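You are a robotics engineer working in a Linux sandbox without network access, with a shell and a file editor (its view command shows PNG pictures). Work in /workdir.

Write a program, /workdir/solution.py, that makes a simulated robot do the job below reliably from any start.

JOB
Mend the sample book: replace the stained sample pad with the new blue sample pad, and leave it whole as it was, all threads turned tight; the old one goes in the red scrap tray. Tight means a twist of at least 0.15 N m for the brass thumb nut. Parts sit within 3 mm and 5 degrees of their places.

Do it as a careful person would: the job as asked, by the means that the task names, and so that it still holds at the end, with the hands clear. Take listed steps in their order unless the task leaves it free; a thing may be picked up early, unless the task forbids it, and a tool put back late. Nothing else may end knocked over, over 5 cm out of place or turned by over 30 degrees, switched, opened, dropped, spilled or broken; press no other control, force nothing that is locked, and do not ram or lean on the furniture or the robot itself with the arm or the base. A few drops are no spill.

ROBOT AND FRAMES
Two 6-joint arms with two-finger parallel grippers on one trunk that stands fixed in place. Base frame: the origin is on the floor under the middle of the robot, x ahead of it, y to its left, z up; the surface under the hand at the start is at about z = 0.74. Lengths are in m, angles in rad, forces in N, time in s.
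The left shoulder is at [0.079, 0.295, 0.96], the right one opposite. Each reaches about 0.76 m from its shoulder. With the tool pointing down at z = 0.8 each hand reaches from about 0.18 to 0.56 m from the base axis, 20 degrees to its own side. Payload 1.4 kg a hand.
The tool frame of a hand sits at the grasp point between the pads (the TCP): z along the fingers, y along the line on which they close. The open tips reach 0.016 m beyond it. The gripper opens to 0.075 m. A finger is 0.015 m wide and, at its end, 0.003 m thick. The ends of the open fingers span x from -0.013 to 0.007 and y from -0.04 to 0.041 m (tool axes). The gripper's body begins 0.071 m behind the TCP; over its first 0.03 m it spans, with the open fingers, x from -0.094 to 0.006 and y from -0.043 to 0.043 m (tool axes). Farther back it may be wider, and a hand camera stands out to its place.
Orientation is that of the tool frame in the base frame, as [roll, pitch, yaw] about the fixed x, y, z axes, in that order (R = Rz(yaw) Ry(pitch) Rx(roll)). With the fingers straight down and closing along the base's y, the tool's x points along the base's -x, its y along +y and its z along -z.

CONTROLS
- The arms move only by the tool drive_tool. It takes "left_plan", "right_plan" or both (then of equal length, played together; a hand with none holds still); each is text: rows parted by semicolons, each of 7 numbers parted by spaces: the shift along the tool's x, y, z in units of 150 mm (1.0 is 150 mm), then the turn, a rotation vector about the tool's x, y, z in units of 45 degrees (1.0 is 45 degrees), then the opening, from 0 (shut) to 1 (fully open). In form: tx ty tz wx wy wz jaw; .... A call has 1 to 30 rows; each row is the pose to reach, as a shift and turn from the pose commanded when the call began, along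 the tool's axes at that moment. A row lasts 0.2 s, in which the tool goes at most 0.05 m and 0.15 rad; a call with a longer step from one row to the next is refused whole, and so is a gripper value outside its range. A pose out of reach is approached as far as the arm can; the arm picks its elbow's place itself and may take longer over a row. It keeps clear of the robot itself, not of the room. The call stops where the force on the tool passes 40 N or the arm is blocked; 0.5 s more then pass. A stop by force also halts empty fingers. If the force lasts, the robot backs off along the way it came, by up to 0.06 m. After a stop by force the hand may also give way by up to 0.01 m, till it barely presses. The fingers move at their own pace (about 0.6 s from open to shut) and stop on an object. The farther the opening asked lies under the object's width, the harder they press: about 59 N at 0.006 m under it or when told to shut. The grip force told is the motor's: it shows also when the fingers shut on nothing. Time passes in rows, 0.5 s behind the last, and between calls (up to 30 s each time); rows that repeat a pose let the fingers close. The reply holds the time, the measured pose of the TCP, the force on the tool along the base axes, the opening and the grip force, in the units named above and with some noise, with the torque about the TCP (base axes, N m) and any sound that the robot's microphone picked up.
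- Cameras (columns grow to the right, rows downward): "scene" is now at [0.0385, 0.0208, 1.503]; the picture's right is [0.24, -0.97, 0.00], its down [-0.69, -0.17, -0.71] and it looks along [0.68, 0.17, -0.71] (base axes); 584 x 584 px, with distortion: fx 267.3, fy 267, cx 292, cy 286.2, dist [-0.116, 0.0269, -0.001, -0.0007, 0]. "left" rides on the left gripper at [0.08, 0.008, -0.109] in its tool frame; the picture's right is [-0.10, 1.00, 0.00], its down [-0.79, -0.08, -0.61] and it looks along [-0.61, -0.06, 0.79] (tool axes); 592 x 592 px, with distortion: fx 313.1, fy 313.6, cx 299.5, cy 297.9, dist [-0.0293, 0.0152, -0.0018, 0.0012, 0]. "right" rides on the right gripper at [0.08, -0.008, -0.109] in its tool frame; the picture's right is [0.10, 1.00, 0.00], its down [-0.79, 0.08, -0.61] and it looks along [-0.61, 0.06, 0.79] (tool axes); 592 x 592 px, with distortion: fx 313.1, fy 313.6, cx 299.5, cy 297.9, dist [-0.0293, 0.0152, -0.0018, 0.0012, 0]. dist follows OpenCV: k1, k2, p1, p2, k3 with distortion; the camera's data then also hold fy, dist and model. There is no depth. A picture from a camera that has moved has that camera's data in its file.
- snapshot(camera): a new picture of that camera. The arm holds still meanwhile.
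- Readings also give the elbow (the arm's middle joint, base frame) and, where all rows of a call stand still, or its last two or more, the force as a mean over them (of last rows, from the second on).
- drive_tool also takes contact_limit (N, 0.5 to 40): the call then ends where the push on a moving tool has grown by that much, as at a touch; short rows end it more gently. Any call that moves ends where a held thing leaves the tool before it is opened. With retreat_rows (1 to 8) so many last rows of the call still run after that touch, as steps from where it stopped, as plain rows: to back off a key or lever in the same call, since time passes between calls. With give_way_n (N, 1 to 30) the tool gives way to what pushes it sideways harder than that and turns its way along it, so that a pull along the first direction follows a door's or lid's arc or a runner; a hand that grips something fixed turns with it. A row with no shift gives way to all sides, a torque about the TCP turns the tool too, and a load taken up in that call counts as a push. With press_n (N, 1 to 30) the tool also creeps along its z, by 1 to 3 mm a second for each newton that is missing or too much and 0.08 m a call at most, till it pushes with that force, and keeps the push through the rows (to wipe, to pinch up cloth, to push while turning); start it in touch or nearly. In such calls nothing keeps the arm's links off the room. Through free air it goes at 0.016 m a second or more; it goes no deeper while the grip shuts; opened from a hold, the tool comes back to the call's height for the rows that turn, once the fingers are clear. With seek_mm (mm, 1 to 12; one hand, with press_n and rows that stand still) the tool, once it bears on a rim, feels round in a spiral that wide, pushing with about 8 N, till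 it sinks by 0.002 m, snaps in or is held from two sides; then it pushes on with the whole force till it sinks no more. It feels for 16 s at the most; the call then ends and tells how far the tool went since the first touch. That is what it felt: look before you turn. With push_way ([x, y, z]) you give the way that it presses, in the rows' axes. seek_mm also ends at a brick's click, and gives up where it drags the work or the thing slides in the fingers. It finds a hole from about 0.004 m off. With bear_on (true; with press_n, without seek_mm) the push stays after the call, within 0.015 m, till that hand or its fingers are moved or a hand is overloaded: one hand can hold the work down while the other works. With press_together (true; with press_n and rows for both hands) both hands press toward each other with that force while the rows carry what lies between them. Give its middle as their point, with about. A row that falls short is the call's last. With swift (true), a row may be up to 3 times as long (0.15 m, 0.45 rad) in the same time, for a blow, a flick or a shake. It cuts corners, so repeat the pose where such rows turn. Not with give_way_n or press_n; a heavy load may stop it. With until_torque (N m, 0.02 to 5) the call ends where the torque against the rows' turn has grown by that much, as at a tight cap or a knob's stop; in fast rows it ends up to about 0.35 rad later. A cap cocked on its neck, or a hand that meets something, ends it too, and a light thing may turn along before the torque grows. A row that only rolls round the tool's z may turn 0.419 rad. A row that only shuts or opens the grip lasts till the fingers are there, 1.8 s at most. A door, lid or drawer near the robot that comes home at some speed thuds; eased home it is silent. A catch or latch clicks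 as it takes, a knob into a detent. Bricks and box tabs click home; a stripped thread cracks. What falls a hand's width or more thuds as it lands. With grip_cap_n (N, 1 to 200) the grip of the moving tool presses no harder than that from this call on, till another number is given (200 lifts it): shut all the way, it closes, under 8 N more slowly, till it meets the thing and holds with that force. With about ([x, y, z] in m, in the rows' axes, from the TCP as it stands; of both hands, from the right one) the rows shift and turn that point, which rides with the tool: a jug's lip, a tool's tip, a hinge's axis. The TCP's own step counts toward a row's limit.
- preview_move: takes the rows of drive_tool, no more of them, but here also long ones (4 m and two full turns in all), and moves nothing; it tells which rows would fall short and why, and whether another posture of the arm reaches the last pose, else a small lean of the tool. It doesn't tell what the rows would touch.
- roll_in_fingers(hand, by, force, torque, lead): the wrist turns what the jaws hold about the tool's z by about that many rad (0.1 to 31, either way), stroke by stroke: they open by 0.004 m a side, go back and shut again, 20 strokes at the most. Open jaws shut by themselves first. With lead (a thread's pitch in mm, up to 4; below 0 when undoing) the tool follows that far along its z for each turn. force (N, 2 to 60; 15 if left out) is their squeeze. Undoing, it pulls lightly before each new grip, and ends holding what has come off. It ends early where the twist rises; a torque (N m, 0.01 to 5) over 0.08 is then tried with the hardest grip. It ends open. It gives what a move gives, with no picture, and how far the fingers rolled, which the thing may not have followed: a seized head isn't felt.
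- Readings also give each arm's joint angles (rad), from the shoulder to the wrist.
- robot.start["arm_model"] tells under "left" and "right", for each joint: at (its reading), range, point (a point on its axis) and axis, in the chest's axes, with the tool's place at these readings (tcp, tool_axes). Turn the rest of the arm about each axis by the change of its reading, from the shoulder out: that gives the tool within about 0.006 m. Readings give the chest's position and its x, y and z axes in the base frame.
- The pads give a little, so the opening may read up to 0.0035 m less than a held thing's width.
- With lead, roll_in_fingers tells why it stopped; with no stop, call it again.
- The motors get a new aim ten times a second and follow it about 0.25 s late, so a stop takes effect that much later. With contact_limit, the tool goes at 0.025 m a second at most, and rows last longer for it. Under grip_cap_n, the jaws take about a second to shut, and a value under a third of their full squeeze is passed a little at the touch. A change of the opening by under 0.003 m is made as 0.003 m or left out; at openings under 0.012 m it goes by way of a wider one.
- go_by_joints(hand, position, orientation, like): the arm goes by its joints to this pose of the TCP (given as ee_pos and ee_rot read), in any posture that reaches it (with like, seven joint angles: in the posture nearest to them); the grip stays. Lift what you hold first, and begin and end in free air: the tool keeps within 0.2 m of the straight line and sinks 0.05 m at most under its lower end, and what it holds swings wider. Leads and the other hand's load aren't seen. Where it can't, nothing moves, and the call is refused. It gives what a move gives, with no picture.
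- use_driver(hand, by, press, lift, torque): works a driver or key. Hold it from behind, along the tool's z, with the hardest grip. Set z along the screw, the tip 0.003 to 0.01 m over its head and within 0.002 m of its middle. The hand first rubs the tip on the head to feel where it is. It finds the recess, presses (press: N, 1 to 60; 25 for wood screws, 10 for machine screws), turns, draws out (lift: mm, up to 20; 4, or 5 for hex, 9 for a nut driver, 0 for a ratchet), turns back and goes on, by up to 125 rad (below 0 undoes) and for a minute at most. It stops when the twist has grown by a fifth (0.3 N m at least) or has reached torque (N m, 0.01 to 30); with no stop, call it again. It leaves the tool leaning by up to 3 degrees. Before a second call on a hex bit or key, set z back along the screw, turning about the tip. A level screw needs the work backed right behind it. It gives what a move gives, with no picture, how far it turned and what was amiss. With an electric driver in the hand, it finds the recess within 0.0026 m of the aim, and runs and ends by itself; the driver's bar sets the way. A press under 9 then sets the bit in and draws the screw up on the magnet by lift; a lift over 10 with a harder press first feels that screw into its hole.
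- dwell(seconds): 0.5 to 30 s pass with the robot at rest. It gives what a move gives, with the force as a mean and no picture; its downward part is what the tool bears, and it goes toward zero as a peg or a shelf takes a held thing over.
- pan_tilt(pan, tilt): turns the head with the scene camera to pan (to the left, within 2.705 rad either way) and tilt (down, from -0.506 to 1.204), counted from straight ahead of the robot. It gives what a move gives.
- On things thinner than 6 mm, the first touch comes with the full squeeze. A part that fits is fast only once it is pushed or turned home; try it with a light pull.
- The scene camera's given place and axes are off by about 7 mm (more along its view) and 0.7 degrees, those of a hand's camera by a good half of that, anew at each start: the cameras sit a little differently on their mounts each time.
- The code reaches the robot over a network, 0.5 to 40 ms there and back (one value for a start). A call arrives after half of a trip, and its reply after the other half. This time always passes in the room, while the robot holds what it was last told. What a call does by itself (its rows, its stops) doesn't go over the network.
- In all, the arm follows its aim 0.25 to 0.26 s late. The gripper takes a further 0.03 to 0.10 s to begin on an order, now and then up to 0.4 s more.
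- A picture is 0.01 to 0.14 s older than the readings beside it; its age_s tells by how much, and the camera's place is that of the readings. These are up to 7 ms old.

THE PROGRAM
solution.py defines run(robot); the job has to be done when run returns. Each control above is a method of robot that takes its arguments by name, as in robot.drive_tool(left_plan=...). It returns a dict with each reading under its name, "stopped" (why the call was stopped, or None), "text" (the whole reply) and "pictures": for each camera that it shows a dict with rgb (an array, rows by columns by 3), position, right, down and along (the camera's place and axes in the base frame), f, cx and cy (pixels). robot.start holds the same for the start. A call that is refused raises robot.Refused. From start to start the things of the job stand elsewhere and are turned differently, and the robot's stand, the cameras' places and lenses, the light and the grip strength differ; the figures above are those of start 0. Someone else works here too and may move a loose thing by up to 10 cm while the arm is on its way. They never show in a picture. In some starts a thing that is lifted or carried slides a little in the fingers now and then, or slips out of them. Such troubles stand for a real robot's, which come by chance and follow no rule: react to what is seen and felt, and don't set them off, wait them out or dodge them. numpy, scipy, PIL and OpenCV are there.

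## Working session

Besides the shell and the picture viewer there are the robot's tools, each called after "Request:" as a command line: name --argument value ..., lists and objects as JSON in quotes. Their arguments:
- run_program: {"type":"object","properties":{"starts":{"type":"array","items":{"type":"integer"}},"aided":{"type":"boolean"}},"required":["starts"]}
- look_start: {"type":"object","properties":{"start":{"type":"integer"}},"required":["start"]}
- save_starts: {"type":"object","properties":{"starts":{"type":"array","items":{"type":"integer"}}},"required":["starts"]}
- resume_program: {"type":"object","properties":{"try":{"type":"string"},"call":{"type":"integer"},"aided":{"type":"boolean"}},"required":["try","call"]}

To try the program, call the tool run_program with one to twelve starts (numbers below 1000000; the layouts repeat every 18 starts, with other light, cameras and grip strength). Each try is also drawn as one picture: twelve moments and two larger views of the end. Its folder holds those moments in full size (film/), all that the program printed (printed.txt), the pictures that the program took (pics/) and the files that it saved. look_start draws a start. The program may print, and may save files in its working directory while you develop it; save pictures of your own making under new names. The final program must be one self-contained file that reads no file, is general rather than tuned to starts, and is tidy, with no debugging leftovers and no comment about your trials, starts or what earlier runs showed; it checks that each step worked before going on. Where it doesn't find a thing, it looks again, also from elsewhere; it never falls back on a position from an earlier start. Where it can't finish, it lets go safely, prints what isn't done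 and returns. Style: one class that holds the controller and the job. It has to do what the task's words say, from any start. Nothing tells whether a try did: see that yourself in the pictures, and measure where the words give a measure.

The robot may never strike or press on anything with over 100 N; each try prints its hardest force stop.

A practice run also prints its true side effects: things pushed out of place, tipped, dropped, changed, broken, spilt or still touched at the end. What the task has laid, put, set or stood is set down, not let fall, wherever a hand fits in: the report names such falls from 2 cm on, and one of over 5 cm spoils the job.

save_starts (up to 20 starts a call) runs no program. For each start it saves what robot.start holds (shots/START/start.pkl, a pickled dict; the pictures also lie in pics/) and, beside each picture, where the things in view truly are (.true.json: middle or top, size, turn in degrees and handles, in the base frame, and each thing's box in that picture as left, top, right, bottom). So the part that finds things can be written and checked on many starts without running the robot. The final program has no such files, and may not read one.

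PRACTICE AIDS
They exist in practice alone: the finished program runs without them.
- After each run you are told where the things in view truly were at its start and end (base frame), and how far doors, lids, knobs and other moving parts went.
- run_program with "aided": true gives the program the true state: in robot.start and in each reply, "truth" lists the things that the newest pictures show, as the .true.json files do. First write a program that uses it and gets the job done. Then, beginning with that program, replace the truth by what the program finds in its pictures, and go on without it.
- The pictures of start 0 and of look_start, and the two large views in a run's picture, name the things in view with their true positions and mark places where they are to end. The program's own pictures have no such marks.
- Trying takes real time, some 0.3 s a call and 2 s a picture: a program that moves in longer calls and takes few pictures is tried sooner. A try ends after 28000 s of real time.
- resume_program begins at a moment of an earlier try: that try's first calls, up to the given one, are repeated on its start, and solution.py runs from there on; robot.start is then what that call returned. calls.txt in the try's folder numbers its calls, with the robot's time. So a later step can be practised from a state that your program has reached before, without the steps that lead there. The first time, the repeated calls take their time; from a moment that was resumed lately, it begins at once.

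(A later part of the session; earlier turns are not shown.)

```bash
cd /workdir; cat dev/p4_job.py
```

```text
    # ------------------------------------------------------------ the book

    def slide_book(self, *route):
        """Slide the book along a route of poses, as far as the arm reaches."""
        book = self.book
        for short in np.arange(0, 0.045, 0.005):
            poses = route[:-1] + (self.nearer(route[-1], short),)
            grips = (grip for grip in grips_on(book) if self.possible(book.pose @ grip, book)
                     and all(self.reachable(pose @ grip) for pose in poses))
            grip = next(grips, None)
            if grip is not None:
                break
        else:
            return self.rake(book)
        self.close_on(book, grip, 2 * COVER[1], 40)
        grip = inv(levelled(book.pose, TABLE)) @ self.hand()
        self.move(*(raised(pose @ grip, 0.003) for pose in poses), step=0.008)
        self.settle(poses[-1] @ grip, (0.001, 0.001, 0.004))
        self.move(shifted(self.arm.aim, 0.7 * (self.hand() - self.arm.aim)[:3, 3]))
        book.pose = poses[-1]
        self.let_go()
        self.move(raised(self.arm.aim, 0.05), step=0.01)

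    def book_is_at(self, pose, distance, angle):
        return apart(self.book.pose, pose) < distance and abs(wrap(yaw_of(self.book.pose) - yaw_of(pose))) < angle

    def choose_bench(self):
        """A place that the book can slide to, where it lies across the arm and the wrist turns freely over it."""
        book, bearing = self.book, self.bearing(self.book.pose)
        near, body = self.ahead(np.clip(bearing, -0.45, -0.25), 0.34), points_in([corners_of(book)])
        across = np.pi / 2 * np.sign(wrap(yaw_of(book.pose) - bearing))

        def cost(bench):
            route = [shifted(book.pose, share * (bench - book.pose)[:3, 3]) for share in np.linspace(0.15, 1, 9)]
            points = np.vstack([apply(pose, body) for pose in route + [bench]])
            room = min([gap_to(other, points).min() for other in self.others(book)] + [0.02])
            return norm(bench[:3, 3] - near) - 5 * room

        spots = islice(self.free_spots(book, near, [self.bearing(frame(near)) + across]), 150)
        bench = min(spots, key=cost, default=frame(near))
        return upright(bench[:3, 3], self.bearing(bench) + across)

    def fetch_book(self):
        """See that the book lies on the bench."""
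        self.use(self.left)
        for _ in range(5):
            self.find(self.book)
            if self.bench is None:
                self.home, self.bench = levelled(self.book.pose, TABLE), self.choose_bench()
            if self.book_is_at(self.bench, 0.025, 0.25):
                return
            self.slide_book(upright(self.bench[:3, 3], yaw_of(self.book.pose)), self.bench)
        raise Setback("the book can't be brought within reach")

    def return_book(self):
        self.use(self.left)
        self.find(self.book)
        for _ in range(3):
            if not self.book_is_at(self.home, 0.003, 0.04):
                self.slide_book(upright((*self.book.pose[:2, 3], TABLE), yaw_of(self.home)), self.home)
                self.find(self.book)
        if not self.book_is_at(self.home, 0.045, 0.3):
            raise Setback("the book isn't back in its place")

    def take_off(self, part):
        """Lift the uppermost part off the posts and lay it on the table."""
        self.fetch_book()
        seat = frame((0, 0, part.seat))
        self.close_on(self.book, seat @ self.high_grip(part, self.book.pose @ seat), 2 * part.size[1])
        self.note_book(self.stack[:-1], ())
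        self.lift_off(part, self.book.pose @ seat)

    def high_grip(self, part, pose):
        """A grip on a part at pose that keeps off what lies under it."""
        for grip in grips_on(part):
            if self.reachable(pose @ grip):
                return raised(grip, part.size[2] - 0.007 - part.hold)
        raise Setback(f"the {part.name} can't be gripped on the book")

    def lift_off(self, part, pose):
        """Draw a gripped part straight up, see that the book stays behind, and lay the part on the table."""
        self.take_up(part, pose)
        start = self.arm.aim
        clear = raised(start, max(0.012, TABLE + POST_TOP + 0.016 - pose[2, 3]))
        self.move(clear, step=0.003)
        if part not in self.nuts:
            self.peek()
        view = self.view_past_load()
        try:
            self.track(self.book, view)
        except Setback:
            self.move(clear, start, step=0.005)
            self.let_go()
            self.astray = part
            raise
        self.put_aside()
        self.find(part)

    def peek(self):
        """Carry the held part to where the book shows beside it."""
        aside = frame((0.02 * np.sign(self.load[1, 1]), -0.025, POST_TOP + 0.016))
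        self.travel(levelled(self.book.pose, TABLE) @ aside @ inv(self.load))

    def put_on(self, part):
        """Pick a part up by its middle and thread it on the posts."""
        self.fetch_book()
        for _ in range(3):
            grip, goal = self.plan_carry(part, lambda: self.rest_spots(part))
            if norm(grip[:2, 3]) < 0.005 and grip[2, 2] < -0.999:
                break
            self.pick(part, grip)
            self.set_down(goal)
        self.pick(part, grip)
        self.peek()
        self.track(self.book, self.view_past_load())
        pose = levelled(self.book.pose) @ frame((0, 0, POST_TOP + 0.003)) @ inv(self.load)
        self.move(raised(pose, 0.008), pose, step=0.008)
        self.settle(pose, (0.0005, 0.0005, 0.003))
        self.rock_down(self.book.pose[2, 3] + part.seat)
        self.let_go()
        self.note_book(self.stack + [part], ())
        self.find(self.book)

    def rock_down(self, floor):
        """Let the held part sink to the height floor under a light touch, rocking it so that it doesn't catch."""
        centre, beat, stuck = self.arm.aim, 0, 0
        pivot, height = (centre @ self.load)[:3, 3], (self.hand() @ self.load)[2, 3]
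        while height > floor + 0.0015:
            radius, top, path = min(0.002 + 0.0007 * stuck, 0.005), self.hand()[2, 3] - 0.001, []
            for share in np.linspace(0, 1, 22):
                beat += 1
                sway = radius * np.sin(0.55 * beat) * np.array([np.cos(0.13 * beat), np.sin(0.13 * beat), 0])
                pose = upright(pivot + sway, 0.015 * np.sin(0.37 * beat)) @ frame(-pivot) @ centre
                path.append(at_height(pose, top - share * (0.002 if stuck else 0.004)))
            self.drive(path)
            before, height = height, (self.hand() @ self.load)[2, 3]
            stuck = stuck + 1 if before - height < 0.001 else 0
            print(f'   rock {(height - floor) * 1e3:.1f}')  #DBG
            if stuck > 1 and height < floor + 0.0035:
                break
            if stuck > 8 or beat > 800:
                raise Setback(f"the {self.held.name} doesn't go down on the posts")

    # ------------------------------------------------------------ the nuts

    def reach_for_nut(self, post, rise, roll):
        """Bring the fingers round the nut on a post with the wrist rolled; return the nut's pose."""
        foot = frame(POSTS[post] + (0, 0, NUT_SEAT + np.clip(rise, 0, THREAD)))
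        heading = self.bearing(self.book.pose @ foot) + roll - yaw_of(self.book.pose)
        grip = foot @ hand_pose((0, 0, 0.006 + TIP), heading)
        if norm((self.book.pose @ grip - self.arm.aim)[:3, 3]) < 0.02:
            self.move(self.book.pose @ grip)
            self.settle(self.book.pose @ grip)
        self.reach_for(self.book, grip, 2 * NUT_RADIUS)
        return self.book.pose @ foot

    def roll_nut(self, post, by, drift=np.zeros(3)):
        """Roll the hand down a nut's thread, or up if by is negative.

        Returns the wrist's effort, friction included, from how far it trails its command.
        """
        arm, start, count = self.arm, self.arm.aim, int(np.ceil(abs(by) / 0.135))
        self.drive([shifted(start @ upright((0, 0, LEAD * by * share), by * share), share * drift)
                    for share in np.arange(1, count + 1) / count])
        self.screwed[post] += by
        return np.sign(by) * STIFFNESS[5] * (joints_for(arm, self.reading())[0] - joints_for(arm, arm.sent)[0])[5]

    def spin_nut(self, post, by, rise, place):
        """Turn a loose nut by a whole stroke, keeping the book from wandering off its place; return the nut's pose."""
        foot = self.reach_for_nut(post, rise, by / 2)
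        self.shut_on(2 * NUT_RADIUS, 30)
        before = self.hand()
        drift = (apply(place, POSTS[post]) - self.arm.aim[:3, 3]) * (1, 1, 0)
        self.roll_nut(post, by, drift.clip(-0.004, 0.004))
        self.book.pose = shifted(self.book.pose, (self.hand() - before)[:3, 3] * (1, 1, 0))
        show(self, '   spin')  #DBG
        return self.hand() @ inv(before) @ foot

    def wrench(self, post, by, push):
        """Turn a seated nut step by step, pressing on it so that the book doesn't turn along.

        It ends early when the nut is tight, the book turns or the fingers slip. Returns the
        greatest twist that the nut took, and by how much harder to press the next time.
        """
        way = np.sign(by)
        self.reach_for_nut(post, 0, by / 2 - self.screwed[post] % FLAT)
        self.roll_nut(post, -way * 0.27)
        idle = np.mean([self.roll_nut(post, way * 0.09) for _ in range(3)])
        self.shut_on(2 * NUT_RADIUS)
        self.bear_down(push)
        start, yaw, height = self.screwed[post], yaw_of(self.book.pose), self.hand()[2, 3]
        twists, harder = [], 0
        while abs(self.screwed[post] - start) < abs(by) - 0.01 and not harder and way * max(twists + [0]) < TIGHT:
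            twists.append(self.roll_nut(post, way * FLAT / (2 if twists and twists[-1] < 0.1 else 4)) - idle)
            show(self, f'   wrench {self.screwed[post]:.1f} {twists[-1]:.3f} idle {idle:.3f}')  #DBG
            if twists[-1] > 0.15:
                self.track(self.book)
            if self.hand()[2, 3] < height - 0.0025:
                harder = -4
            elif abs(wrap(yaw_of(self.book.pose) - yaw)) > 0.09:
                harder = 5
        self.roll_nut(post, -way * 0.02)
        self.let_go()
        return max(twists), harder

    def unscrew(self, post):
        """Turn a nut off its post and lay it on the table."""
        self.fetch_book()
        push = 18
        for _ in range(5):
            harder = self.wrench(post, -3 * FLAT, push)[1]
            push += harder
            if not harder:
                break
        else:
            raise Setback("the thumb nut doesn't come loose")
        place = self.book.pose
        for stroke in range(11):
            if stroke:
                self.let_go()
            pose = self.spin_nut(post, -STROKE, LEAD * STROKE * stroke, place)
        self.set_jaws(0)
        self.note_book(self.stack, self.posts - {post})
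        self.lift_off(self.nuts[post], pose)

    def start_nut(self, post):
        """Set a nut on the cover, where its place is seen exactly, and from there on its post."""
        nut, book = self.nuts[post], self.book
        self.pick(nut, self.plan_carry(nut, lambda: [nut.pose])[0])
        heading = yaw_of(book.pose) + (0 if post else np.pi)
        rest = apply(levelled(book.pose, TABLE), (0, 0.012, NUT_SEAT))
        self.set_down(upright(rest, heading - heading_of(inv(self.load))), book)
        grip = hand_pose((0, 0, nut.hold + TIP), heading - yaw_of(nut.pose))
        self.close_on(nut, grip, 2 * NUT_RADIUS)
        view = self.hand_view()
        self.track(book, view)
        nut.pose = levelled(nut.pose, (book.pose @ frame((0, 0.012, NUT_SEAT)))[2, 3])
        self.track(nut, view)
        floor = nut.pose[2, 3]
        self.held, self.load, nut.pose = nut, inv(view.hand) @ nut.pose, None
        print('   nut in hand', self.load[:3, 3] * 1e3, floor)  #DBG
        self.move(raised(self.arm.aim, 0.018), step=0.004)
        for peck in range(16):
            miss = 0.0006 * np.sqrt(peck) * np.array([np.cos(2.4 * peck), np.sin(2.4 * peck), 0])
            goal = np.r_[apply(book.pose, POSTS[post] + (0, 0, POST_TOP) + miss)[:2], floor + 0.0105]
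            pose = shifted(self.arm.aim, goal - (self.arm.aim @ self.load)[:3, 3])
            self.move(at_height(self.arm.aim, pose[2, 3] + 0.005), raised(pose, 0.005), pose, step=0.006)
            self.settle(pose, (0.0003, 0.0003, 0.0012), 8)
            show(self, f'   hover {(self.hand() - pose)[:3, 3] * 1e3}')  #DBG
            start, axis = self.arm.aim, (self.arm.aim @ self.load)[:3, 3]
            depth = start[2, 3] - pose[2, 3] + 0.009
            self.drive([upright(axis - (0, 0, depth * min(1, beat / 10)), 0.06 * np.sin(beat * np.pi / 3.5))
                        @ frame(-axis) @ start for beat in range(1, 15)])
            height = (self.hand() @ self.load)[2, 3] - floor
            show(self, f'   peck {peck} {height * 1e3:.1f} {(self.hand() - pose)[:2, 3] * 1e3}')  #DBG
            if height < 0.0062:
                break
        else:
            raise Setback("the thumb nut doesn't go on its post")
        self.let_go()
        self.screwed[post] = 0.0
        self.note_book(self.stack, self.posts | {post})

    def screw_down(self, post):
        """Spin a nut down until it is near its seat."""
        place = self.book.pose
        while self.screwed[post] < 8.5 * STROKE:
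            self.spin_nut(post, STROKE, THREAD - LEAD * self.screwed[post], place)
            self.let_go()

    def tighten(self, post):
        push = 18
        for _ in range(14):
            greatest, harder = self.wrench(post, 5 * FLAT, push)
            if greatest > (TIGHT_ENOUGH if harder else TIGHT):
                return
            push = np.clip(push + harder, 10, 28)
        raise Setback("the thumb nut doesn't get tight")

    # ------------------------------------------------------------ the job

    def tray_spots(self):
        """Poses of a pad on the tray's floor, the roomiest first."""
        tray, corners = self.tray, corners_of(self.old)
        poses = [levelled(tray.pose, TABLE) @ upright((x, y, TRAY_WALL), yaw) for x, y, yaw in product(
            np.linspace(-0.06, 0.06, 9), np.linspace(-0.042, 0.042, 7), np.arange(24) * np.pi / 12)]
        rooms = [(TRAY[:2] - np.abs(apply(inv(tray.pose) @ pose, corners)[:, :2])).min() - TRAY_WALL for pose in poses]
        return [poses[index] for index in np.argsort(rooms)[::-1] if rooms[index] > 0.008]

    def scrap(self):
        """Lay the stained pad in the tray, with the arm that is nearer to it."""
        if self.tray.pose is None:
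            self.find(self.tray)
        self.use(self.right if self.tray.pose[1, 3] < 0.02 else self.left)
        if not self.arm.calibrated:
            self.find(self.old)
            self.calibrate_joints(self.old)
        self.find(self.tray)
        grip, goal = self.plan_carry(self.old, self.tray_spots)
        self.pick(self.old, grip)
        self.set_down(goal, self.tray)
        self.find(self.tray)
        self.find(self.old)
        self.scrapped = (np.abs(apply(inv(self.tray.pose) @ self.old.pose, corners_of(self.old))) < TRAY).all()
        if not self.scrapped:
            raise Setback("the stained pad doesn't lie in the tray")

    def get_ready(self):
        for self.arm in (self.right, self.left):
            self.park()
            self.calibrate_mount()
        self.find(self.book)
        self.calibrate_joints(self.book)
        views = self.survey()
        for thing in (self.tray, self.board, self.new):
            thing.pose = next((match.pose for match in self.matches_in(views, thing)), None)
        self.fetch_book()
        self.calibrate_joints(self.book)

    def work(self):
        """Do what is left of the job."""
        if self.bench is None:
            self.get_ready()
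        if self.new not in self.stack:
            while self.posts:
                self.unscrew(max(self.posts))
            while self.old in self.stack:
                self.take_off(self.stack[-1])
            if not self.scrapped:
                self.scrap()
            self.put_on(self.new)
        if self.cover not in self.stack:
            self.put_on(self.cover)
        if not self.tight:
            for post in (0, 1):
                self.fetch_book()
                if post not in self.posts:
                    self.start_nut(post)
                self.screw_down(post)
            for post in (1, 0, 1, 0):       # each nut eases the other as it squeezes the pads
                self.tighten(post)
            self.tight = True
        self.return_book()
        self.park()

    # ------------------------------------------------------------ setbacks

    def free_hand(self):
        """Lay down or let go of what is in the fingers, rise, and tell the robot exactly where to be."""
        arm = self.arm
        if self.held:
            self.move(at_height(arm.aim, max(arm.aim[2, 3], TABLE + 0.1)), step=0.005)
            self.astray = self.held
            self.put_aside()
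        self.let_go()
        self.move(at_height(arm.aim, max(arm.aim[2, 3], TABLE + 0.1)), step=0.01)
        self.park()
        with suppress(self.robot.Refused):
            self.state = self.robot.go_by_joints(
                hand=arm.side, position=arm.sent[:3, 3].tolist(), like=self.read("joint angles"),
                orientation=Rotation.from_matrix(arm.sent[:3, :3]).as_euler("xyz").tolist())
        self.set_jaws(OPEN)

    def retrieve(self, thing):
        """Find a thing that got out of the hand, and take it away if it has landed on the book."""
        top = self.stack[-1].seat + self.stack[-1].size[2]
        thing.floors = (0.0, BOARD[2], top) + (() if thing in self.nuts else (POST_TOP,))
        self.find(thing)
        place = inv(self.book.pose) @ thing.pose
        if place[2, 3] > 0.02:
            self.use(self.left)
            if thing in self.nuts and not self.scrapped and apart(place, frame(POSTS[self.nuts.index(thing)])) < 0.01:
                self.note_book(self.stack, self.posts | {self.nuts.index(thing)})
            else:
                self.close_on(thing, self.high_grip(thing, thing.pose), 2 * thing.size[1])
                self.lift_off(thing, thing.pose)
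        self.astray = None

    def mend(self):
        for attempt in range(ATTEMPTS + 1):
            try:
                if attempt:
                    self.free_hand()
                if attempt < ATTEMPTS:
                    if self.astray:
                        self.retrieve(self.astray)
                    self.work()
                    print("The sample book is mended.")
                    return
            except (Setback, self.robot.Refused) as trouble:
                print(f"Setback: {trouble}.")
                import traceback; print('SETBACK', self.robot.n, [f'{f.name}:{f.lineno}' for f in traceback.extract_tb(trouble.__traceback__) if f.name != 'g']); keep(self, f'setback{attempt}')  #DBG
        steps = {"the stained pad isn't in the tray": self.scrapped, "the blue pad isn't in": self.new in self.stack,
                 "the cover isn't on": self.cover in self.stack, "the nuts haven't been tightened": self.tight}
        print("Not done:", "; ".join(step for step, done in steps.items() if not done) or "the book isn't put back")
```

```bash
cd /workdir; cat dev/p2_vis.py dev/p2b_find.py
```

```text
# ---------------------------------------------------------------- cameras

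def view_of(picture):
    axes = np.array([picture["right"], picture["down"], picture["along"]]).T
    return Record(pose=frame(picture["position"], Rotation.from_matrix(axes).as_rotvec()),
                  rgb=np.asarray(picture["rgb"], np.float32), hidden=None,
                  focus=np.array([picture["f"], picture.get("fy", picture["f"])]),
                  centre=np.array([picture["cx"], picture["cy"]]),
                  dist=np.array(picture.get("dist", np.zeros(5)), float))


def project(view, points, pose=np.eye(4)):
    """The pixels of points that are given in the frame pose."""
    seen = apply(inv(view.pose) @ pose, points)
    x, y = np.moveaxis(seen[..., :2] / np.maximum(seen[..., 2:], 1e-3), -1, 0)
    k1, k2, p1, p2, k3 = view.dist
    r = np.minimum(x * x + y * y, 4)
    gain = 1 + r * (k1 + r * (k2 + r * k3))
    return np.stack([x * gain + 2 * p1 * x * y + p2 * (r + 2 * x * x),
                     y * gain + 2 * p2 * x * y + p1 * (r + 2 * y * y)], -1) * view.focus + view.centre


def sample(image, pixels):
    grid = pixels.reshape(-1, pixels.shape[-2], 2).astype(np.float32)
    values = cv2.remap(image, grid, None, cv2.INTER_LINEAR, borderMode=cv2.BORDER_REPLICATE)
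    return values.reshape(pixels.shape[:-1] + image.shape[2:])


def in_sight(view, pixels):
    rows, columns = view.rgb.shape[:2]
    inside = (pixels > 3).all(-1) & (pixels < [columns - 4, rows - 4]).all(-1)
    return inside if view.hidden is None else inside & (sample(view.hidden, pixels) == 0)


def box_corners(low, high):
    return np.array([[x, y, z] for x in (low[0], high[0]) for y in (low[1], high[1]) for z in (low[2], high[2])])


def hull_mask(view, pose, solids):
    """The pixels that convex solids hide, with a small margin."""
    mask = np.zeros(view.rgb.shape[:2], np.uint8)
    for corners in solids:
        cv2.fillConvexPoly(mask, cv2.convexHull(project(view, corners, pose).astype(np.int32)), 255)
    return cv2.dilate(mask, np.ones((7, 7), np.uint8))


def gripper_solids(opening):
    finger = np.vstack([FINGER, [[0.007, 0.023, -0.056], [0.007, 0, -0.056], [-0.09, 0, -0.056]]])
    half = opening / 2
    return [(finger + [0, half, 0]) * [1, side, 1] for side in (1, -1)] + [
        box_corners((-0.09, -half - 0.025, -0.15), (0.007, half + 0.025, -0.054))]


# ---------------------------------------------------------------- edge models

def line(a, b, outward, kind, step=0.012):
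    a, b = np.array(a, float), np.array(b, float)
    count = max(1, int(norm(b - a) / step + 0.3)) * PIECE
    points = a + np.arange(1, count + 1)[:, None] / (count + 1) * (b - a)
    return [(piece, np.tile(np.array(outward, float), (PIECE, 1)), kind) for piece in points.reshape(-1, PIECE, 3)]


def rectangle(half_x, y0, y1, z, kind):
    pieces = []
    for side, y in ((-1, y0), (1, y1)):
        pieces += line((-half_x, y, z), (half_x, y, z), (0, side, 0), kind)
        pieces += line((side * half_x, y0, z), (side * half_x, y1, z), (side, 0, 0), kind, 0.008)
    return pieces


def arc(centre, radius, kind, count, middle=0.0, span=2 * np.pi):
    angles = middle + span * ((np.arange(count * PIECE) + 0.5) / (count * PIECE) - 0.5)
    outward = np.stack([np.cos(angles), np.sin(angles), 0 * angles], -1).reshape(count, PIECE, 3)
    return [(centre + radius * piece, piece, kind) for piece in outward]


def facing_edges(eye, size, z):
    """The level edges at height z on those sides of a slab that face the eye."""
    (x, y, _), pieces = size, []
    for side in (1, -1):
        if side * eye[0] > x + 0.02:
            pieces += line((side * x, -y, z), (side * x, y, z), (side, 0, 0), PLAIN, 0.01)
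        if side * eye[1] > y + 0.02:
            pieces += line((-x, side * y, z), (x, side * y, z), (0, side, 0), PLAIN, 0.015)
    return pieces


def corner_edges(eye, size, z0, z1):
    """The upright edges of a slab that belong to its outline."""
    x, y, _ = size
    return [piece for a in (1, -1) for b in (1, -1) if (a * eye[0] > x) != (b * eye[1] > y)
            for piece in line((a * x, b * y, z0), (a * x, b * y, z1), (a, b, 0), PLAIN)]


def nut_edges(eye, foot):
    """A nut's bright chamfer, its far and near rims and its flanks."""
    toward = np.arctan2(eye[1] - foot[1], eye[0] - foot[0])
    low, high = foot + [0, 0, 0.0032], foot + [0, 0, 0.0122]
    pieces = (arc(high, NUT_RADIUS, LIGHT, 6, toward, 2.2) + arc(low, NUT_RADIUS, YELLOW, 5, toward, 3.0)
              + arc(high + [0, 0, 0.0007], NUT_RADIUS, YELLOW, 7, toward + np.pi, 3.0))
    for side in (1, -1):
        out = side * np.array([-np.sin(toward), np.cos(toward), 0])
        pieces += line(low + NUT_RADIUS * out, high + NUT_RADIUS * out, out, YELLOW)
    return pieces


def cover_edges(z):
    return (rectangle(COVER[0], -COVER[1], COVER[1], z, PLAIN)
            + rectangle(0.0503, -0.0233, -0.001, z + 0.0004, LIGHT))


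def model_of(pieces, knobs=()):
    points, outward, kinds = (np.array(column) for column in zip(*pieces))
    return Record(points=points, outward=outward, kinds=kinds, knobs=knobs)


def finger_model(opening):
    pieces = []
    for side in (1, -1):
        corners = (FINGER + [0, opening / 2, 0]) * [1, side, 1]
        for i, count in enumerate((4, 4, 2, 1, 4, 5)):
            outward = (0, -side, 0) if i < 3 else (1, 0, 1) if i == 3 else (0, side, 0)
            edge = line(corners[i], corners[i + 1], outward, DARK, norm(corners[i + 1] - corners[i]) / count)
            pieces += edge * (2 if i == 3 else 1)
    return lambda eye: model_of(pieces)


def book_model(top, nuts=(), tight=False):
    """The book stacked up to the height top, with nuts on the posts that are named."""
    def model(eye):
        pieces = cover_edges(top) if top > NUT_SEAT - 0.001 else rectangle(PAD[0], -PAD[1], PAD[1], top, PLAIN)
        pieces += facing_edges(eye, COVER, 0.0012) + facing_edges(eye, PAD, 0.0207)
        pieces += corner_edges(eye, PAD, COVER[2], min(top, COVER_SEAT))
        feet = [POSTS[post] + [0, 0, top] for post in nuts]
        for foot in feet:
            pieces += nut_edges(eye, foot)[11:18:2] if tight else []
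        return model_of(pieces, feet)
    return model


def hole_edges(z):
    return [piece for post in POSTS for piece in arc(post + [0, 0, z], 0.0033, DARK, 5)]


def outline(eye, size, hue, rounding=0.0):
    """The level edges that part a box from what lies round it in the picture."""
    (x, y, z), pieces = size, []
    for side in (1, -1):
        end, flank = (0 if side * eye[0] > x else z), (0 if side * eye[1] > y else z)
        pieces += line((side * x, rounding - y, end), (side * x, y - rounding, end), (side, 0, 0), hue, 0.008)
        pieces += line((rounding - x, side * y, flank), (x - rounding, side * y, flank), (0, side, 0), hue)
    return pieces


def pad_marks():
    """A pad's holes, and the edge of its binding strip."""
    x, _, z = PAD
    return hole_edges(z) + line((-x, STRIPE, z), (x, STRIPE, z), (0, 1, 0), PLAIN, 0.018)


def blue_pad_model(eye):
    return model_of(pad_marks() + outline(eye, PAD, BLUE))


def pale_pad_model(eye):
    return model_of(pad_marks() + rectangle(PAD[0], -PAD[1], PAD[1], PAD[2], PLAIN))


def tray_model(eye):
    return model_of(outline(eye, TRAY, RUDDY, 0.02))


def cover_model(eye):
    return model_of(cover_edges(COVER[2]) + hole_edges(COVER[2]))


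def nut_model(eye):
    return model_of(nut_edges(eye, np.zeros(3)))


# ---------------------------------------------------------------- edge fitting

def behind_nut(points, eye, foot):
    rays = points - eye
    rays = np.where(np.abs(rays) < 1e-9, 1e-9, rays)
    a = (foot - [NUT_RADIUS, NUT_RADIUS, 0] - eye) / rays
    b = (foot + [NUT_RADIUS, NUT_RADIUS, NUT_HEIGHT] - eye) / rays
    enter, leave = np.minimum(a, b).max(-1), np.maximum(a, b).min(-1)
    return (enter < leave) & (enter < 1) & (leave > 0)


def edge_profiles(view, pose, shape, reach):
    """How strongly the colour steps, up to reach pixels beside each visible piece of edge."""
    eye = (inv(pose) @ view.pose)[:3, 3]
    model = shape(eye)
    pixels = project(view, model.points, pose)
    visible = in_sight(view, pixels)
    for foot in model.knobs:
        visible &= ~behind_nut(model.points, eye, foot) | (model.kinds == YELLOW)[:, None]
    keep = visible.all(1)
    if keep.sum() < 4:
        return None
    points, outward, kinds, pixels = model.points[keep], model.outward[keep], model.kinds[keep], pixels[keep]
    normals = np.gradient(pixels, axis=1)[..., ::-1] * [-1, 1]
    normals /= norm(normals, axis=-1, keepdims=True) + 1e-9
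    away = project(view, points + 1e-4 * outward, pose) - pixels
    normals *= np.where((away * normals).sum(-1, keepdims=True) < 0, -1, 1)
    fine = 2 if reach < 10 else 1
    offsets = np.arange(-reach - 1, reach + 1.01, 1 / fine)
    colours = sample(view.rgb, pixels[:, :, None] + normals[:, :, None] * offsets[:, None]).mean(1)
    level = cv2.blur(colours, (4 * fine + 1, 1))[:, fine:-fine] if reach > 4 else colours.mean(1, keepdims=True)
    red, green, blue = np.moveaxis((colours[:, :-2 * fine] - colours[:, 2 * fine:]) / (level + 20), -1, 0)
    light, yellow = (red + green + blue) / 3, (red + green) / 2 - blue
    step = np.sqrt(light ** 2 + 4 * (red - green) ** 2 + 2 * yellow ** 2)
    slopes = [((project(view, points, pose @ frame(e[:3], e[3:])) - pixels) * normals).sum(-1).mean(1) / 1e-5
              for e in np.eye(6) * 1e-5]
    strength = np.choose(kinds[:, None], [step, light, -light, 1.3 * yellow, -1.3 * yellow, red - green]).clip(0)
    peaks = np.zeros_like(strength)
    middle = strength[:, 1:-1]
    peaks[:, 1:-1] = middle * ((middle >= strength[:, :-2]) & (middle > strength[:, 2:]))
    return Record(offsets=offsets[fine:-fine], strength=strength, peaks=peaks, kinds=kinds,
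                  slopes=np.stack(slopes, -1), pixels=pixels)


def best_shift(edges, moved, stiffness, scatter, blurs, count):
    """From many random poses, let the edges pull the model; return the shift that fits best."""
    label = (edges.kinds == LIGHT)[:, None]
    merit = edges.peaks ** 2 / (edges.peaks ** 2 + np.where(label, 0.3, 0.12) ** 2) * np.where(label, 2, 1)
    shifts = np.random.default_rng(0).standard_normal((count, 6)) @ np.linalg.cholesky(scatter).T
    shifts[0] = 0
    offsets, rows = edges.offsets, np.arange(len(merit))
    for blur in blurs:
        near = merit[:, None, :] * np.exp(-0.5 * ((offsets[:, None] - offsets) / blur) ** 2)
        pull, aim = near.max(-1), offsets[near.argmax(-1)]
        for last in (False, False, False, True):
            index = np.rint((shifts @ edges.slopes.T - offsets[0]) / (offsets[1] - offsets[0])).astype(int)
            inside = index.clip(0, len(offsets) - 1)
            weights = pull[rows, inside] * (index == inside)
            if not last:
                pulls = weights[..., None] * edges.slopes / blur ** 2
                total = (pulls * aim[rows, inside][..., None]).sum(1) - stiffness @ moved
                shifts = np.linalg.solve(pulls.transpose(0, 2, 1) @ edges.slopes + stiffness, total[..., None])[..., 0]
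    strain = np.einsum("ni,ij,nj->n", shifts + moved, stiffness, shifts + moved)
    return shifts[(weights.sum(1) - 0.3 * strain).argmax()]


def fit_edges(view, guess, shape, doubt):
    """The pose near guess at which shape matches the picture; doubt is guess's covariance.

    share is the part of the visible edges that match, count their number, and
    firmness the information that they give about the pose.
    """
    pose, stiffness = guess, inv(doubt)
    nothing = Record(pose=guess, share=0.0, count=0.0, firmness=np.zeros((6, 6)))
    edges = edge_profiles(view, pose, shape, 3)
    if edges is None:
        return nothing
    reach = int(np.clip(2.5 * np.sqrt(((edges.slopes @ doubt) * edges.slopes).sum(1).max()), 12, 60))
    narrow = inv(stiffness + np.diag(np.repeat([0.002, 0.03], 3) ** -2.0))
    for span, scatter, blurs, count in ((reach, doubt, (6, 3, 1.5), 400), (12, narrow, (3, 1.5, 1), 100),
                                        (6, narrow / 4, (1.5, 0.8), 40)):
        edges = edge_profiles(view, pose, shape, span)
        if edges is None:
            return nothing
        shift = best_shift(edges, twist(inv(guess) @ pose), stiffness, scatter, blurs, count)
        pose = pose @ frame(shift[:3], shift[3:])
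    for _ in range(4):
        edges = edge_profiles(view, pose, shape, 3)
        if edges is None:
            return nothing
        near = edges.peaks * np.exp(-0.5 * (edges.offsets / 1.5) ** 2)
        index = near.argmax(1).clip(1, len(edges.offsets) - 2)
        a, b, c = (edges.strength[np.arange(len(index)), index + k] for k in (-1, 0, 1))
        misses = edges.offsets[index] + 0.5 * (0.5 * (a - c) / np.minimum(a - 2 * b + c, -1e-9)).clip(-1, 1)
        merit = (near.max(1) > 0) * b ** 2 / (b ** 2 + 0.1 ** 2)
        shift, moved = np.zeros(6), twist(inv(guess) @ pose)
        for _ in range(4):
            weights = merit / (1 + ((misses - edges.slopes @ shift) / 0.7) ** 2) ** 2
            pulls = edges.slopes.T * weights / 0.4 ** 2
            shift = np.linalg.solve(pulls @ edges.slopes + stiffness, pulls @ misses - stiffness @ moved)
        pose = pose @ frame(shift[:3], shift[3:])
    return Record(pose=pose, share=weights.mean(), count=weights.sum(), firmness=pulls @ edges.slopes)


def doubt_of(across, height, tilt, yaw, about=(0, 0, 0)):
    """The covariance of a pose that may be shifted, and turned about a point of its own."""
    lever = np.eye(6)
    lever[:3, 3:] = np.cross(np.eye(3), about)
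    return lever @ np.diag(np.array([across, across, height, tilt, tilt, yaw]) ** 2) @ lever.T


# ---------------------------------------------------------------- finding things by their colours

def grid_over(area):
    x, y = np.meshgrid(*(np.arange(low, high, CELL) for low, high in area), indexing="ij")
    return np.stack([x, y, np.full_like(x, TABLE)], -1)


def cells_of(points):
    """Where points lie on a map of AREA, as column and row."""
    return (points[..., 1::-1] - (AREA[1][0], AREA[0][0])) / CELL


def top_view(view, grid):
    """The picture laid on a level grid: its colours, counted from the table's, and where they were seen."""
    pixels = project(view, grid)
    seen = in_sight(view, pixels) & (apply(inv(view.pose), grid)[..., 2] > 0.05)
    blurred = cv2.GaussianBlur(view.rgb, (0, 0), 0.3 * CELL * view.focus[0] / (view.pose[2, 3] - TABLE + 0.05))
    logs = np.log(sample(blurred, pixels) + 6)
    colours = logs @ np.array([[0.8, 0.58, 0], [-1.38, 0.22, 1], [0.58, -0.8, 0]], np.float32)
    table = np.array([-0.16, 0, 0])
    for width in (0.1, 0.07, 0.05, 0.04):
        near = colours[seen & (np.abs(colours[..., 0] - table[0]) < width)]
        table = np.median(near, 0) if len(near) else table
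    return colours - table, seen


def likeness(colours, colour):
    """From 0 to 1, how well colours lie within the ranges of colour."""
    low, high = np.array(colour).T
    beyond = np.maximum(low - colours, colours - high).clip(0) / (0.03, 0.06, 0.12)
    return np.exp(-0.5 * (beyond ** 2).sum(-1)).astype(np.float32)


def mean_under(mask, values, seen):
    """For each cell, the mean of values under the mask; what isn't seen counts a little against it."""
    total, count = (cv2.filter2D(image.astype(np.float32), -1, mask, borderType=cv2.BORDER_CONSTANT)
                    for image in (values * seen, seen))
    return total / (0.7 * count + 0.3 * mask.sum())


def spot(view, thing, grid, allowed=1):
    """The poses on a level grid at which a thing's patches of colour match the picture, the best first."""
    levels = [top_view(view, grid + (0, 0, patch.z)) for patch in thing.patches]
    likes = [likeness(colours, patch.colour) for (colours, _), patch in zip(levels, thing.patches)]
    length, width, _ = thing.size
    steps = int((np.hypot(length, width) + 0.02) / CELL)
    x, y = np.mgrid[-steps:steps + 1, -steps:steps + 1] * CELL
    yaws, scores = np.arange(0, 2 * np.pi, np.pi / 22.5) if length > width else np.zeros(1), []
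    for yaw in yaws:
        along, across = np.abs(x * np.cos(yaw) + y * np.sin(yaw)), y * np.cos(yaw) - x * np.sin(yaw)
        depth = np.minimum(length - along, width - np.abs(across)) / CELL
        score = 1 - 0.7 * mean_under((depth + 3.5).clip(0, 1) - (depth + 0.5).clip(0, 1), np.max(likes, 0), levels[0][1])
        for patch, like, level in zip(thing.patches, likes, levels):
            depth = np.min([patch.half - along, across - patch.y0, patch.y1 - across], 0) / CELL
            score = score * mean_under((depth + 0.5).clip(0, 1), like, level[1])
        scores.append(score * allowed)
    best, turned, matches = np.max(scores, 0), np.argmax(scores, 0), []
    while len(matches) < 3 and best.max() > 0.25:
        cell = np.unravel_index(best.argmax(), best.shape)
        matches.append(Record(score=best[cell], pose=upright(grid[cell], yaws[turned[cell]])))
        best[norm(grid - grid[cell], axis=-1) < length + width] = 0
    return matches


def right_way_round(view, pose, top):
    """Of a slab's two poses, the one that has its patterned side toward -y."""
    x, y = np.meshgrid(np.arange(-0.034, 0.034, 0.0007), np.arange(0.013, 0.0255, 0.0007))
    roughness = []
    for side in (-1, 1):
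        pixels = project(view, np.stack([x, side * y, np.full_like(x, top)], -1), pose)
        light = np.log(sample(view.rgb, pixels).mean(-1) + 6)
        grain = np.abs(cv2.blur(light, (2, 2)) - cv2.blur(light, (8, 8)))[in_sight(view, pixels)]
        roughness.append(np.median(grain) if grain.size else np.nan)
    return pose @ upright((0, 0, 0), np.pi) if roughness[1] > roughness[0] else pose


# ---------------------------------------------------------------- things

def thing_of(name, size, shape, patches, **more):
    """floors are the heights at which it may lie, hold that of the fingertips on it, seat its own in the book."""
    usual = dict(pose=None, floors=(0.0,), hold=0.003, seat=PAD_SEAT, least_share=0.4)
    return Record(name=name, size=size, shape=shape, patches=patches, **{**usual, **more})


def coat(size, colour, *heights):
    return [Patch(size[0], -size[1], size[1], z, colour) for z in heights]


def corners_of(thing):
    x, y, z = thing.size
    return box_corners((-x, -y, 0), (x, y, z))


def points_in(solids):
    """Points that fill convex solids."""
    shares = np.linspace(0, 1, 13)[:, None]
    return np.vstack([a + shares * (b - a) for corners in solids for a, b in combinations(corners, 2)])


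def gap_to(thing, points):
    """How far points lie outside a thing's box, or from the walls of the tray."""
    x, y, z = thing.size
    beyond = np.abs(apply(inv(thing.pose), points) - (0, 0, z / 2)) - (x, y, z / 2)
    if thing.size == TRAY:
        return np.maximum(beyond.max(-1), -beyond[..., :2].max(-1) - TRAY_WALL)
    return beyond.max(-1)


def grips_on(thing):
    """Poses of the hand on a thing: upright on its middle first, then leaning and toward an end."""
    length, width, _ = thing.size
    offsets, headings = ((0, 0.02, 0.04, 0.057), (0, np.pi)) if length > width else ((0,), (0, -0.8, 0.8, -1.6, 1.6))
    for pitch, offset in sorted(product((0, 0.2, 0.38, 0.55), offsets), key=lambda pair: pair[0] + 11 * pair[1]):
        height = thing.hold + TIP * np.cos(pitch) + 0.007 * np.sin(pitch)
        for heading in headings:
            yield upright((0, 0, 0), heading) @ hand_pose((-offset, 0, height), 0, pitch)
```

```bash
cd /workdir; ls runs/027_start55 | grep -v "^fit\|^ck_"; cat runs/027_start55/printed.txt | tail -20; grep -v "None \[\"[a-z]* joints allow" runs/027_start55/log.txt | grep -n "" | sed -n '/take_off stained/,$p' | cut -c1-250 | head -80
```

```text
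calls.txt
film
film.png
lag.txt
log.txt
pics
printed.txt
solution.py
v_setback0.pkl
v_setback0.png
v_setback1.pkl
v_setback1.png
v_setback2.pkl
v_setback2.png
v_setback3.pkl
v_setback3.png
v_setback4.pkl
v_setback4.png
201:CHECKPOINT take_off stained pad 433 t679
202: > find book 433
203:    fit083 book share 0.63 n 39 at [374.1 159.5 740.7] -109.9 moved [ 0.  -0.4  0.7] [ 0.5 -0.1  2.1]
204:    fit084 book share 0.24 n 7 at [539.8 241.4 740. ] -56.7 moved [1.3 5.6 0. ] [-0.1 -0.  -0.7]
205:    fit085 book share 0.63 n 40 at [374.1 159.5 740.8] -109.9 moved [-0.  -0.4  0.6] [ 0.5 -0.1 -0.2]
206:    fit086 book share 0.80 n 35 at [375.4 160.3 740.6] -109.5 moved [-1.2  0.9  0.6] [-0.  -0.1  0.3]
207:    fit087 book share 0.84 n 30 at [374.4 160.7 740.9] -109.5 moved [-0.  -1.1  0.9] [-0.  -0.1  0. ]
208:   shut t692 [374.9 161.1 793.6] e [-0.8 -1.9  2.4] -0.0 Fz 0.0 Tz 0.01 o 0.0552 52.5   stain [374, 161, 778] -110 0 | sampl [374, 161, 770] -110 0
209: > lift_off stained pad 442
210:    fit088 pale share 0.77 n 30 at [344.5 149.6 818.9] -109.6 moved [-0.2  0.1  0. ] [ 0.   0.1 -0.1]
211:    fit089 book share 0.81 n 14 at [374.7 159.4 740. ] -109.6 moved [ 1.1  0.7 -0. ] [-0.  -0.  -0.1]
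212: > set_down  445
213:   !! 446 drive_tool stopped in row 6 (left hand): the held thing left the tool; the commanded pose is now the measured one ["left joints allow a turn about the tool's z of: [1.222, -2.967]", 'stopped in row 6 (left hand): the held thing left the
214:Setback: the left arm stopped short: stopped in row 6 (left hand): the held thing left the tool; the commanded pose is now the measured one.
215:SETBACK 446 ['mend:1460', 'work:1401', 'take_off:1144', 'lift_off:1169', 'put_aside:1039', 'set_down:1020', 'travel:732', 'move:724', 'drive:1544', 'drive:701']
216: > free_hand  447
217:Setback: the stained pad slipped out of the fingers.
218:SETBACK 448 ['mend:1456', 'free_hand:1425', 'move:724', 'drive:1544', 'drive:706']
219: > free_hand  449
220:   open t701 [345.5 108.6 848.1] e [-0.   0.3 -0.1] -0.0 Fz 0.4 Tz 0.0 o 0.0209 0.1   sampl [374, 161, 770] -110 0 | sampl [374, 161, 770] -110 0
221:   open t708 [298.2 324.3 939.1] e [-0.5  0.4 -0.9] 0.0 Fz -2.4 Tz 0.0 o 0.075 0.0   brass [332, 355, 747] 109 0 | sampl [374, 161, 770] -110 0
222: > retrieve stained pad 454
223: > find stained pad 454
224:    fit090 pale share 0.81 n 41 at [296.3 139.2 741.3] -102.5 moved [ 1.1 -1.1  1.3] [ 0.  -0.2  1.5]
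225:    fit091 pale share 0.08 n 3 at [241.1  48.7 739.4] 39.9 moved [-5.5  0.3 -0.6] [-0.  -0.  -0.1]
226:    fit092 pale share 0.81 n 41 at [296.3 139.2 741.4] -102.5 moved [  1.1  -1.1 -10.6] [ 0.  -0.1  1.5]
227:    fit093 pale share 0.08 n 3 at [229.1  39.1 751.7] 104.0 moved [-1.7 -3.2 -0.3] [-0.1  0.   0. ]
228:    fit094 pale share 0.45 n 17 at [292.9 153.1 769.4] 77.7 moved [ 0.3  4.8 -2.6] [-0.1 -0.2 -2.3]
229:    fit095 pale share 0.09 n 2 at [224.   48.2 772.3] 104.0 moved [0.5 1.5 0.3] [ 0. -0. -0.]
230:    fit096 pale share 0.18 n 6 at [293.9 164.7 799.3] 88.0 moved [ 0.7 -0.3 -0.7] [ 0.  -0.1  0. ]
231:    fit097 pale share 0.92 n 12 at [214.   75.6 795.9] -90.1 moved [  0.  -11.5  -4.1] [ 0.3 -0.1 -2.1]
232:    fit098 pale share 0.17 n 9 at [347.5 105.8 740.6] -82.8 moved [2.5 1.7 0.6] [0.  0.  0.6]
233:    fit099 pale share 0.81 n 41 at [296.3 139.2 741.3] -102.5 moved [-0.  0. -0.] [ 0.  -0.1 -0. ]
234:    fit100 pale share 0.81 n 41 at [296.3 139.2 741.3] -102.5 moved [-0.  0. -0.] [ 0.  -0.1 -0. ]
235:    fit101 pale share 0.81 n 41 at [296.3 139.2 741.3] -102.5 moved [-0.   0.  -0.1] [ 0.  -0.1 -0. ]
236:    fit102 pale share 0.81 n 41 at [296.3 139.2 741.3] -102.5 moved [-0.1  0.  -0.1] [ 0.1 -0.2 -0. ]
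237:    fit103 pale share 0.38 n 17 at [293.  152.9 769. ] -102.4 moved [ 0.2  0.1 -0.4] [ 0. -0. -0.]
238:    fit104 pale share 0.42 n 20 at [292.6 147.9 767.3] -100.4 moved [ 5.2  0.8 -2. ] [3.3 8.6 1.6]
239:    fit105 pale share 0.12 n 5 at [300.5 164.5 798.4] -94.8 moved [-0.   6.5 -0.9] [ 0.1  0.1 -2.8]
240:    fit106 pale share 0.23 n 10 at [301.7 164.9 801.9] -97.7 moved [-0.5  7.7  2.6] [ 9.1  3.2 -6. ]
241:    fit107 pale share 0.96 n 12 at [213.9  75.6 795.4] -90.0 moved [ 0.  -0.2 -0.5] [ 0. -0.  0.]
242:    fit108 pale share 0.96 n 12 at [214.   75.6 795.5] -89.9 moved [ 0.  -0.  -0.4] [ 0.3 -0.6  0.2]
243:    fit109 pale share 0.15 n 8 at [350.9 104.3 740.3] 94.3 moved [-1.9 -3.2 -0.3] [ 0.1 -0.1 -2.9]
244:    fit110 pale share 0.14 n 8 at [351.9 105.4 740.9] 94.7 moved [-0.9 -4.4  0.4] [-4.6 -3.1 -2.6]
245:    fit111 pale share 0.81 n 41 at [296.5 139.1 741.3] -102.4 moved [0.  0.2 1.3] [ 0.5 -0.1  1.6]
246:    fit112 pale share 0.22 n 12 at [228.   11.7 740. ] -90.1 moved [-0.3  3.8 -0. ] [-0.  -0.  -2.1]
247:    fit113 pale share 0.80 n 41 at [296.4 139.1 741.6] -102.4 moved [ -0.9   4.  -10.4] [0.3 0.1 1.6]
248:    fit114 pale share 0.22 n 12 at [230.2   9.3 752.2] -90.1 moved [2.1 5.8 0.2] [-0.  -0.1 -2.1]
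249:    fit115 pale share 0.40 n 18 at [288.4 135.  772.2] -102.5 moved [3.1 5.  0.2] [-0.  -0.3  1.5]
250:    fit116 pale share 0.06 n 3 at [223.8   6.4 771.8] -98.3 moved [ 0.9 -0.4 -0.2] [ 0.   0.  -2.3]
251:    fit117 pale share 0.31 n 15 at [281.3 131.3 799.7] 77.6 moved [-3.7 -1.7 -0.3] [-0.  -0.3 -2.4]
252:    fit118 pale share 0.11 n 4 at [226.7  44.2 800. ] 79.8 moved [-2.6 -2.9  0. ] [-0.1 -0.2 -0.2]
253:    fit119 pale share 0.81 n 41 at [296.5 139.2 741.2] -102.5 moved [ 0.   0.3 -0. ] [0.4 0.1 0. ]
254:    fit120 pale share 0.81 n 41 at [296.6 139.1 741.2] -102.5 moved [ 0.  0. -0.] [ 0.1 -0.1 -0. ]
255:    fit121 pale share 0.81 n 41 at [296.6 139.1 741.2] -102.5 moved [-0.   0.1 -0.1] [ 0.2 -0.1 -0. ]
256:    fit122 pale share 0.21 n 12 at [228.   11.7 740. ] -90.1 moved [ 0. -0. -0.] [-0. -0.  0.]
257:    fit123 pale share 0.23 n 13 at [227.9  11.1 738.8] -89.1 moved [ 0.6 -0.1 -1.1] [ 0.6 -5.6  1. ]
258:    fit124 pale share 0.81 n 41 at [296.5 139.1 741.3] -102.4 moved [-0.   0.1 -0.3] [ 0.2 -0.1 -0. ]
259:    fit125 pale share 0.81 n 41 at [296.6 139.1 741.2] -102.5 moved [-0.1  0.2 -0.4] [ 0.4 -0.3 -0.1]
260:    fit126 pale share 0.22 n 12 at [230.2   9.3 752.4] -90.1 moved [0.  0.  0.2] [-0.  -0.1  0. ]
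261:    fit127 pale share 0.23 n 13 at [230.    9.  750.1] -90.2 moved [ 0.3 -0.2 -2.1] [ 1.8  0.4 -0.1]
262:    fit128 pale share 0.35 n 18 at [288.5 135.  771.9] 77.5 moved [ 0.1 -0.1 -0.3] [-0.   0.1 -0. ]
263:    fit129 pale share 0.38 n 19 at [288.1 134.4 776.5] 77.0 moved [-0.7  0.2  4.3] [-2.6  2.2 -0.5]
264:    fit130 pale share 0.31 n 15 at [281.4 131.3 799.4] 77.6 moved [ 0.1 -0.1 -0.3] [-0.1 -0.2  0. ]
265:    fit131 pale share 0.31 n 15 at [282.  131.5 797.9] 77.8 moved [ 0.4 -0.7 -1.7] [-0.9 -1.   0.2]
266:    fit132 pale share 0.81 n 41 at [296.6 139.1 741.2] -102.5 moved [ 0.  0. -0.] [ 0.1  0.  -0. ]
267:    fit133 pale share 0.81 n 41 at [296.6 139.1 741.2] -102.5 moved [-0.   0.  -0.1] [ 0.2 -0.  -0. ]
268:CHECKPOINT scrap  459 t718
269: > find stained pad 460
270:    fit134 pale share 0.62 n 35 at [297.9 141.1 742.7] 79.6 moved [-2.5  2.3  2.7] [-0.8  0.9 -0.3]
271:    fit135 pale share 0.43 n 13 at [226.9 267.4 742. ] -87.7 moved [-4.1  2.5  2. ] [ 1.4 -2.   0.3]
272:    fit136 pale share 0.63 n 35 at [297.4 139.  743.3] 79.8 moved [ 4.  -0.1 -8.7] [-0.5 -0.4 -0.2]
273:    fit137 pale share 0.33 n 13 at [228.9 263.1 751. ] 91.8 moved [ 0.1 -4.3 -1. ] [ 1.  -0.1  3.8]
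274:    fit138 pale share 0.63 n 35 at [297.4 139.  743.4] 79.8 moved [  8.6  -3.4 -28.6] [-0.4 -0.4 -0.2]
275:    fit139 pale share 0.60 n 12 at [234.1 255.6 771.6] -88.1 moved [-0.4  1.5 -0.4] [ 0.7 -0.2 -0.1]
276:    fit140 pale share 0.47 n 20 at [287.7  81.6 800.5] -100.2 moved [4.6 4.4 0.5] [0.6 0.3 3.8]
277:    fit141 pale share 0.10 n 3 at [223.8 176.9 798.8] -105.0 moved [-5.4 -2.1 -1.2] [-0.9  1.9 -0.9]
278:    fit142 pale share 0.77 n 43 at [297.9 141.1 742.6] -100.4 moved [-2.2  0.9  1.4] [ 0.4 -0.7  2.1]
279:    fit143 pale share 0.77 n 43 at [297.9 141.1 742.6] -100.4 moved [-0.  0. -0.] [0.2 0.  0. ]
280:    fit144 pale share 0.78 n 43 at [297.9 141.1 742.6] -100.3 moved [-0.   0.  -0.1] [0.2 0.  0. ]
```

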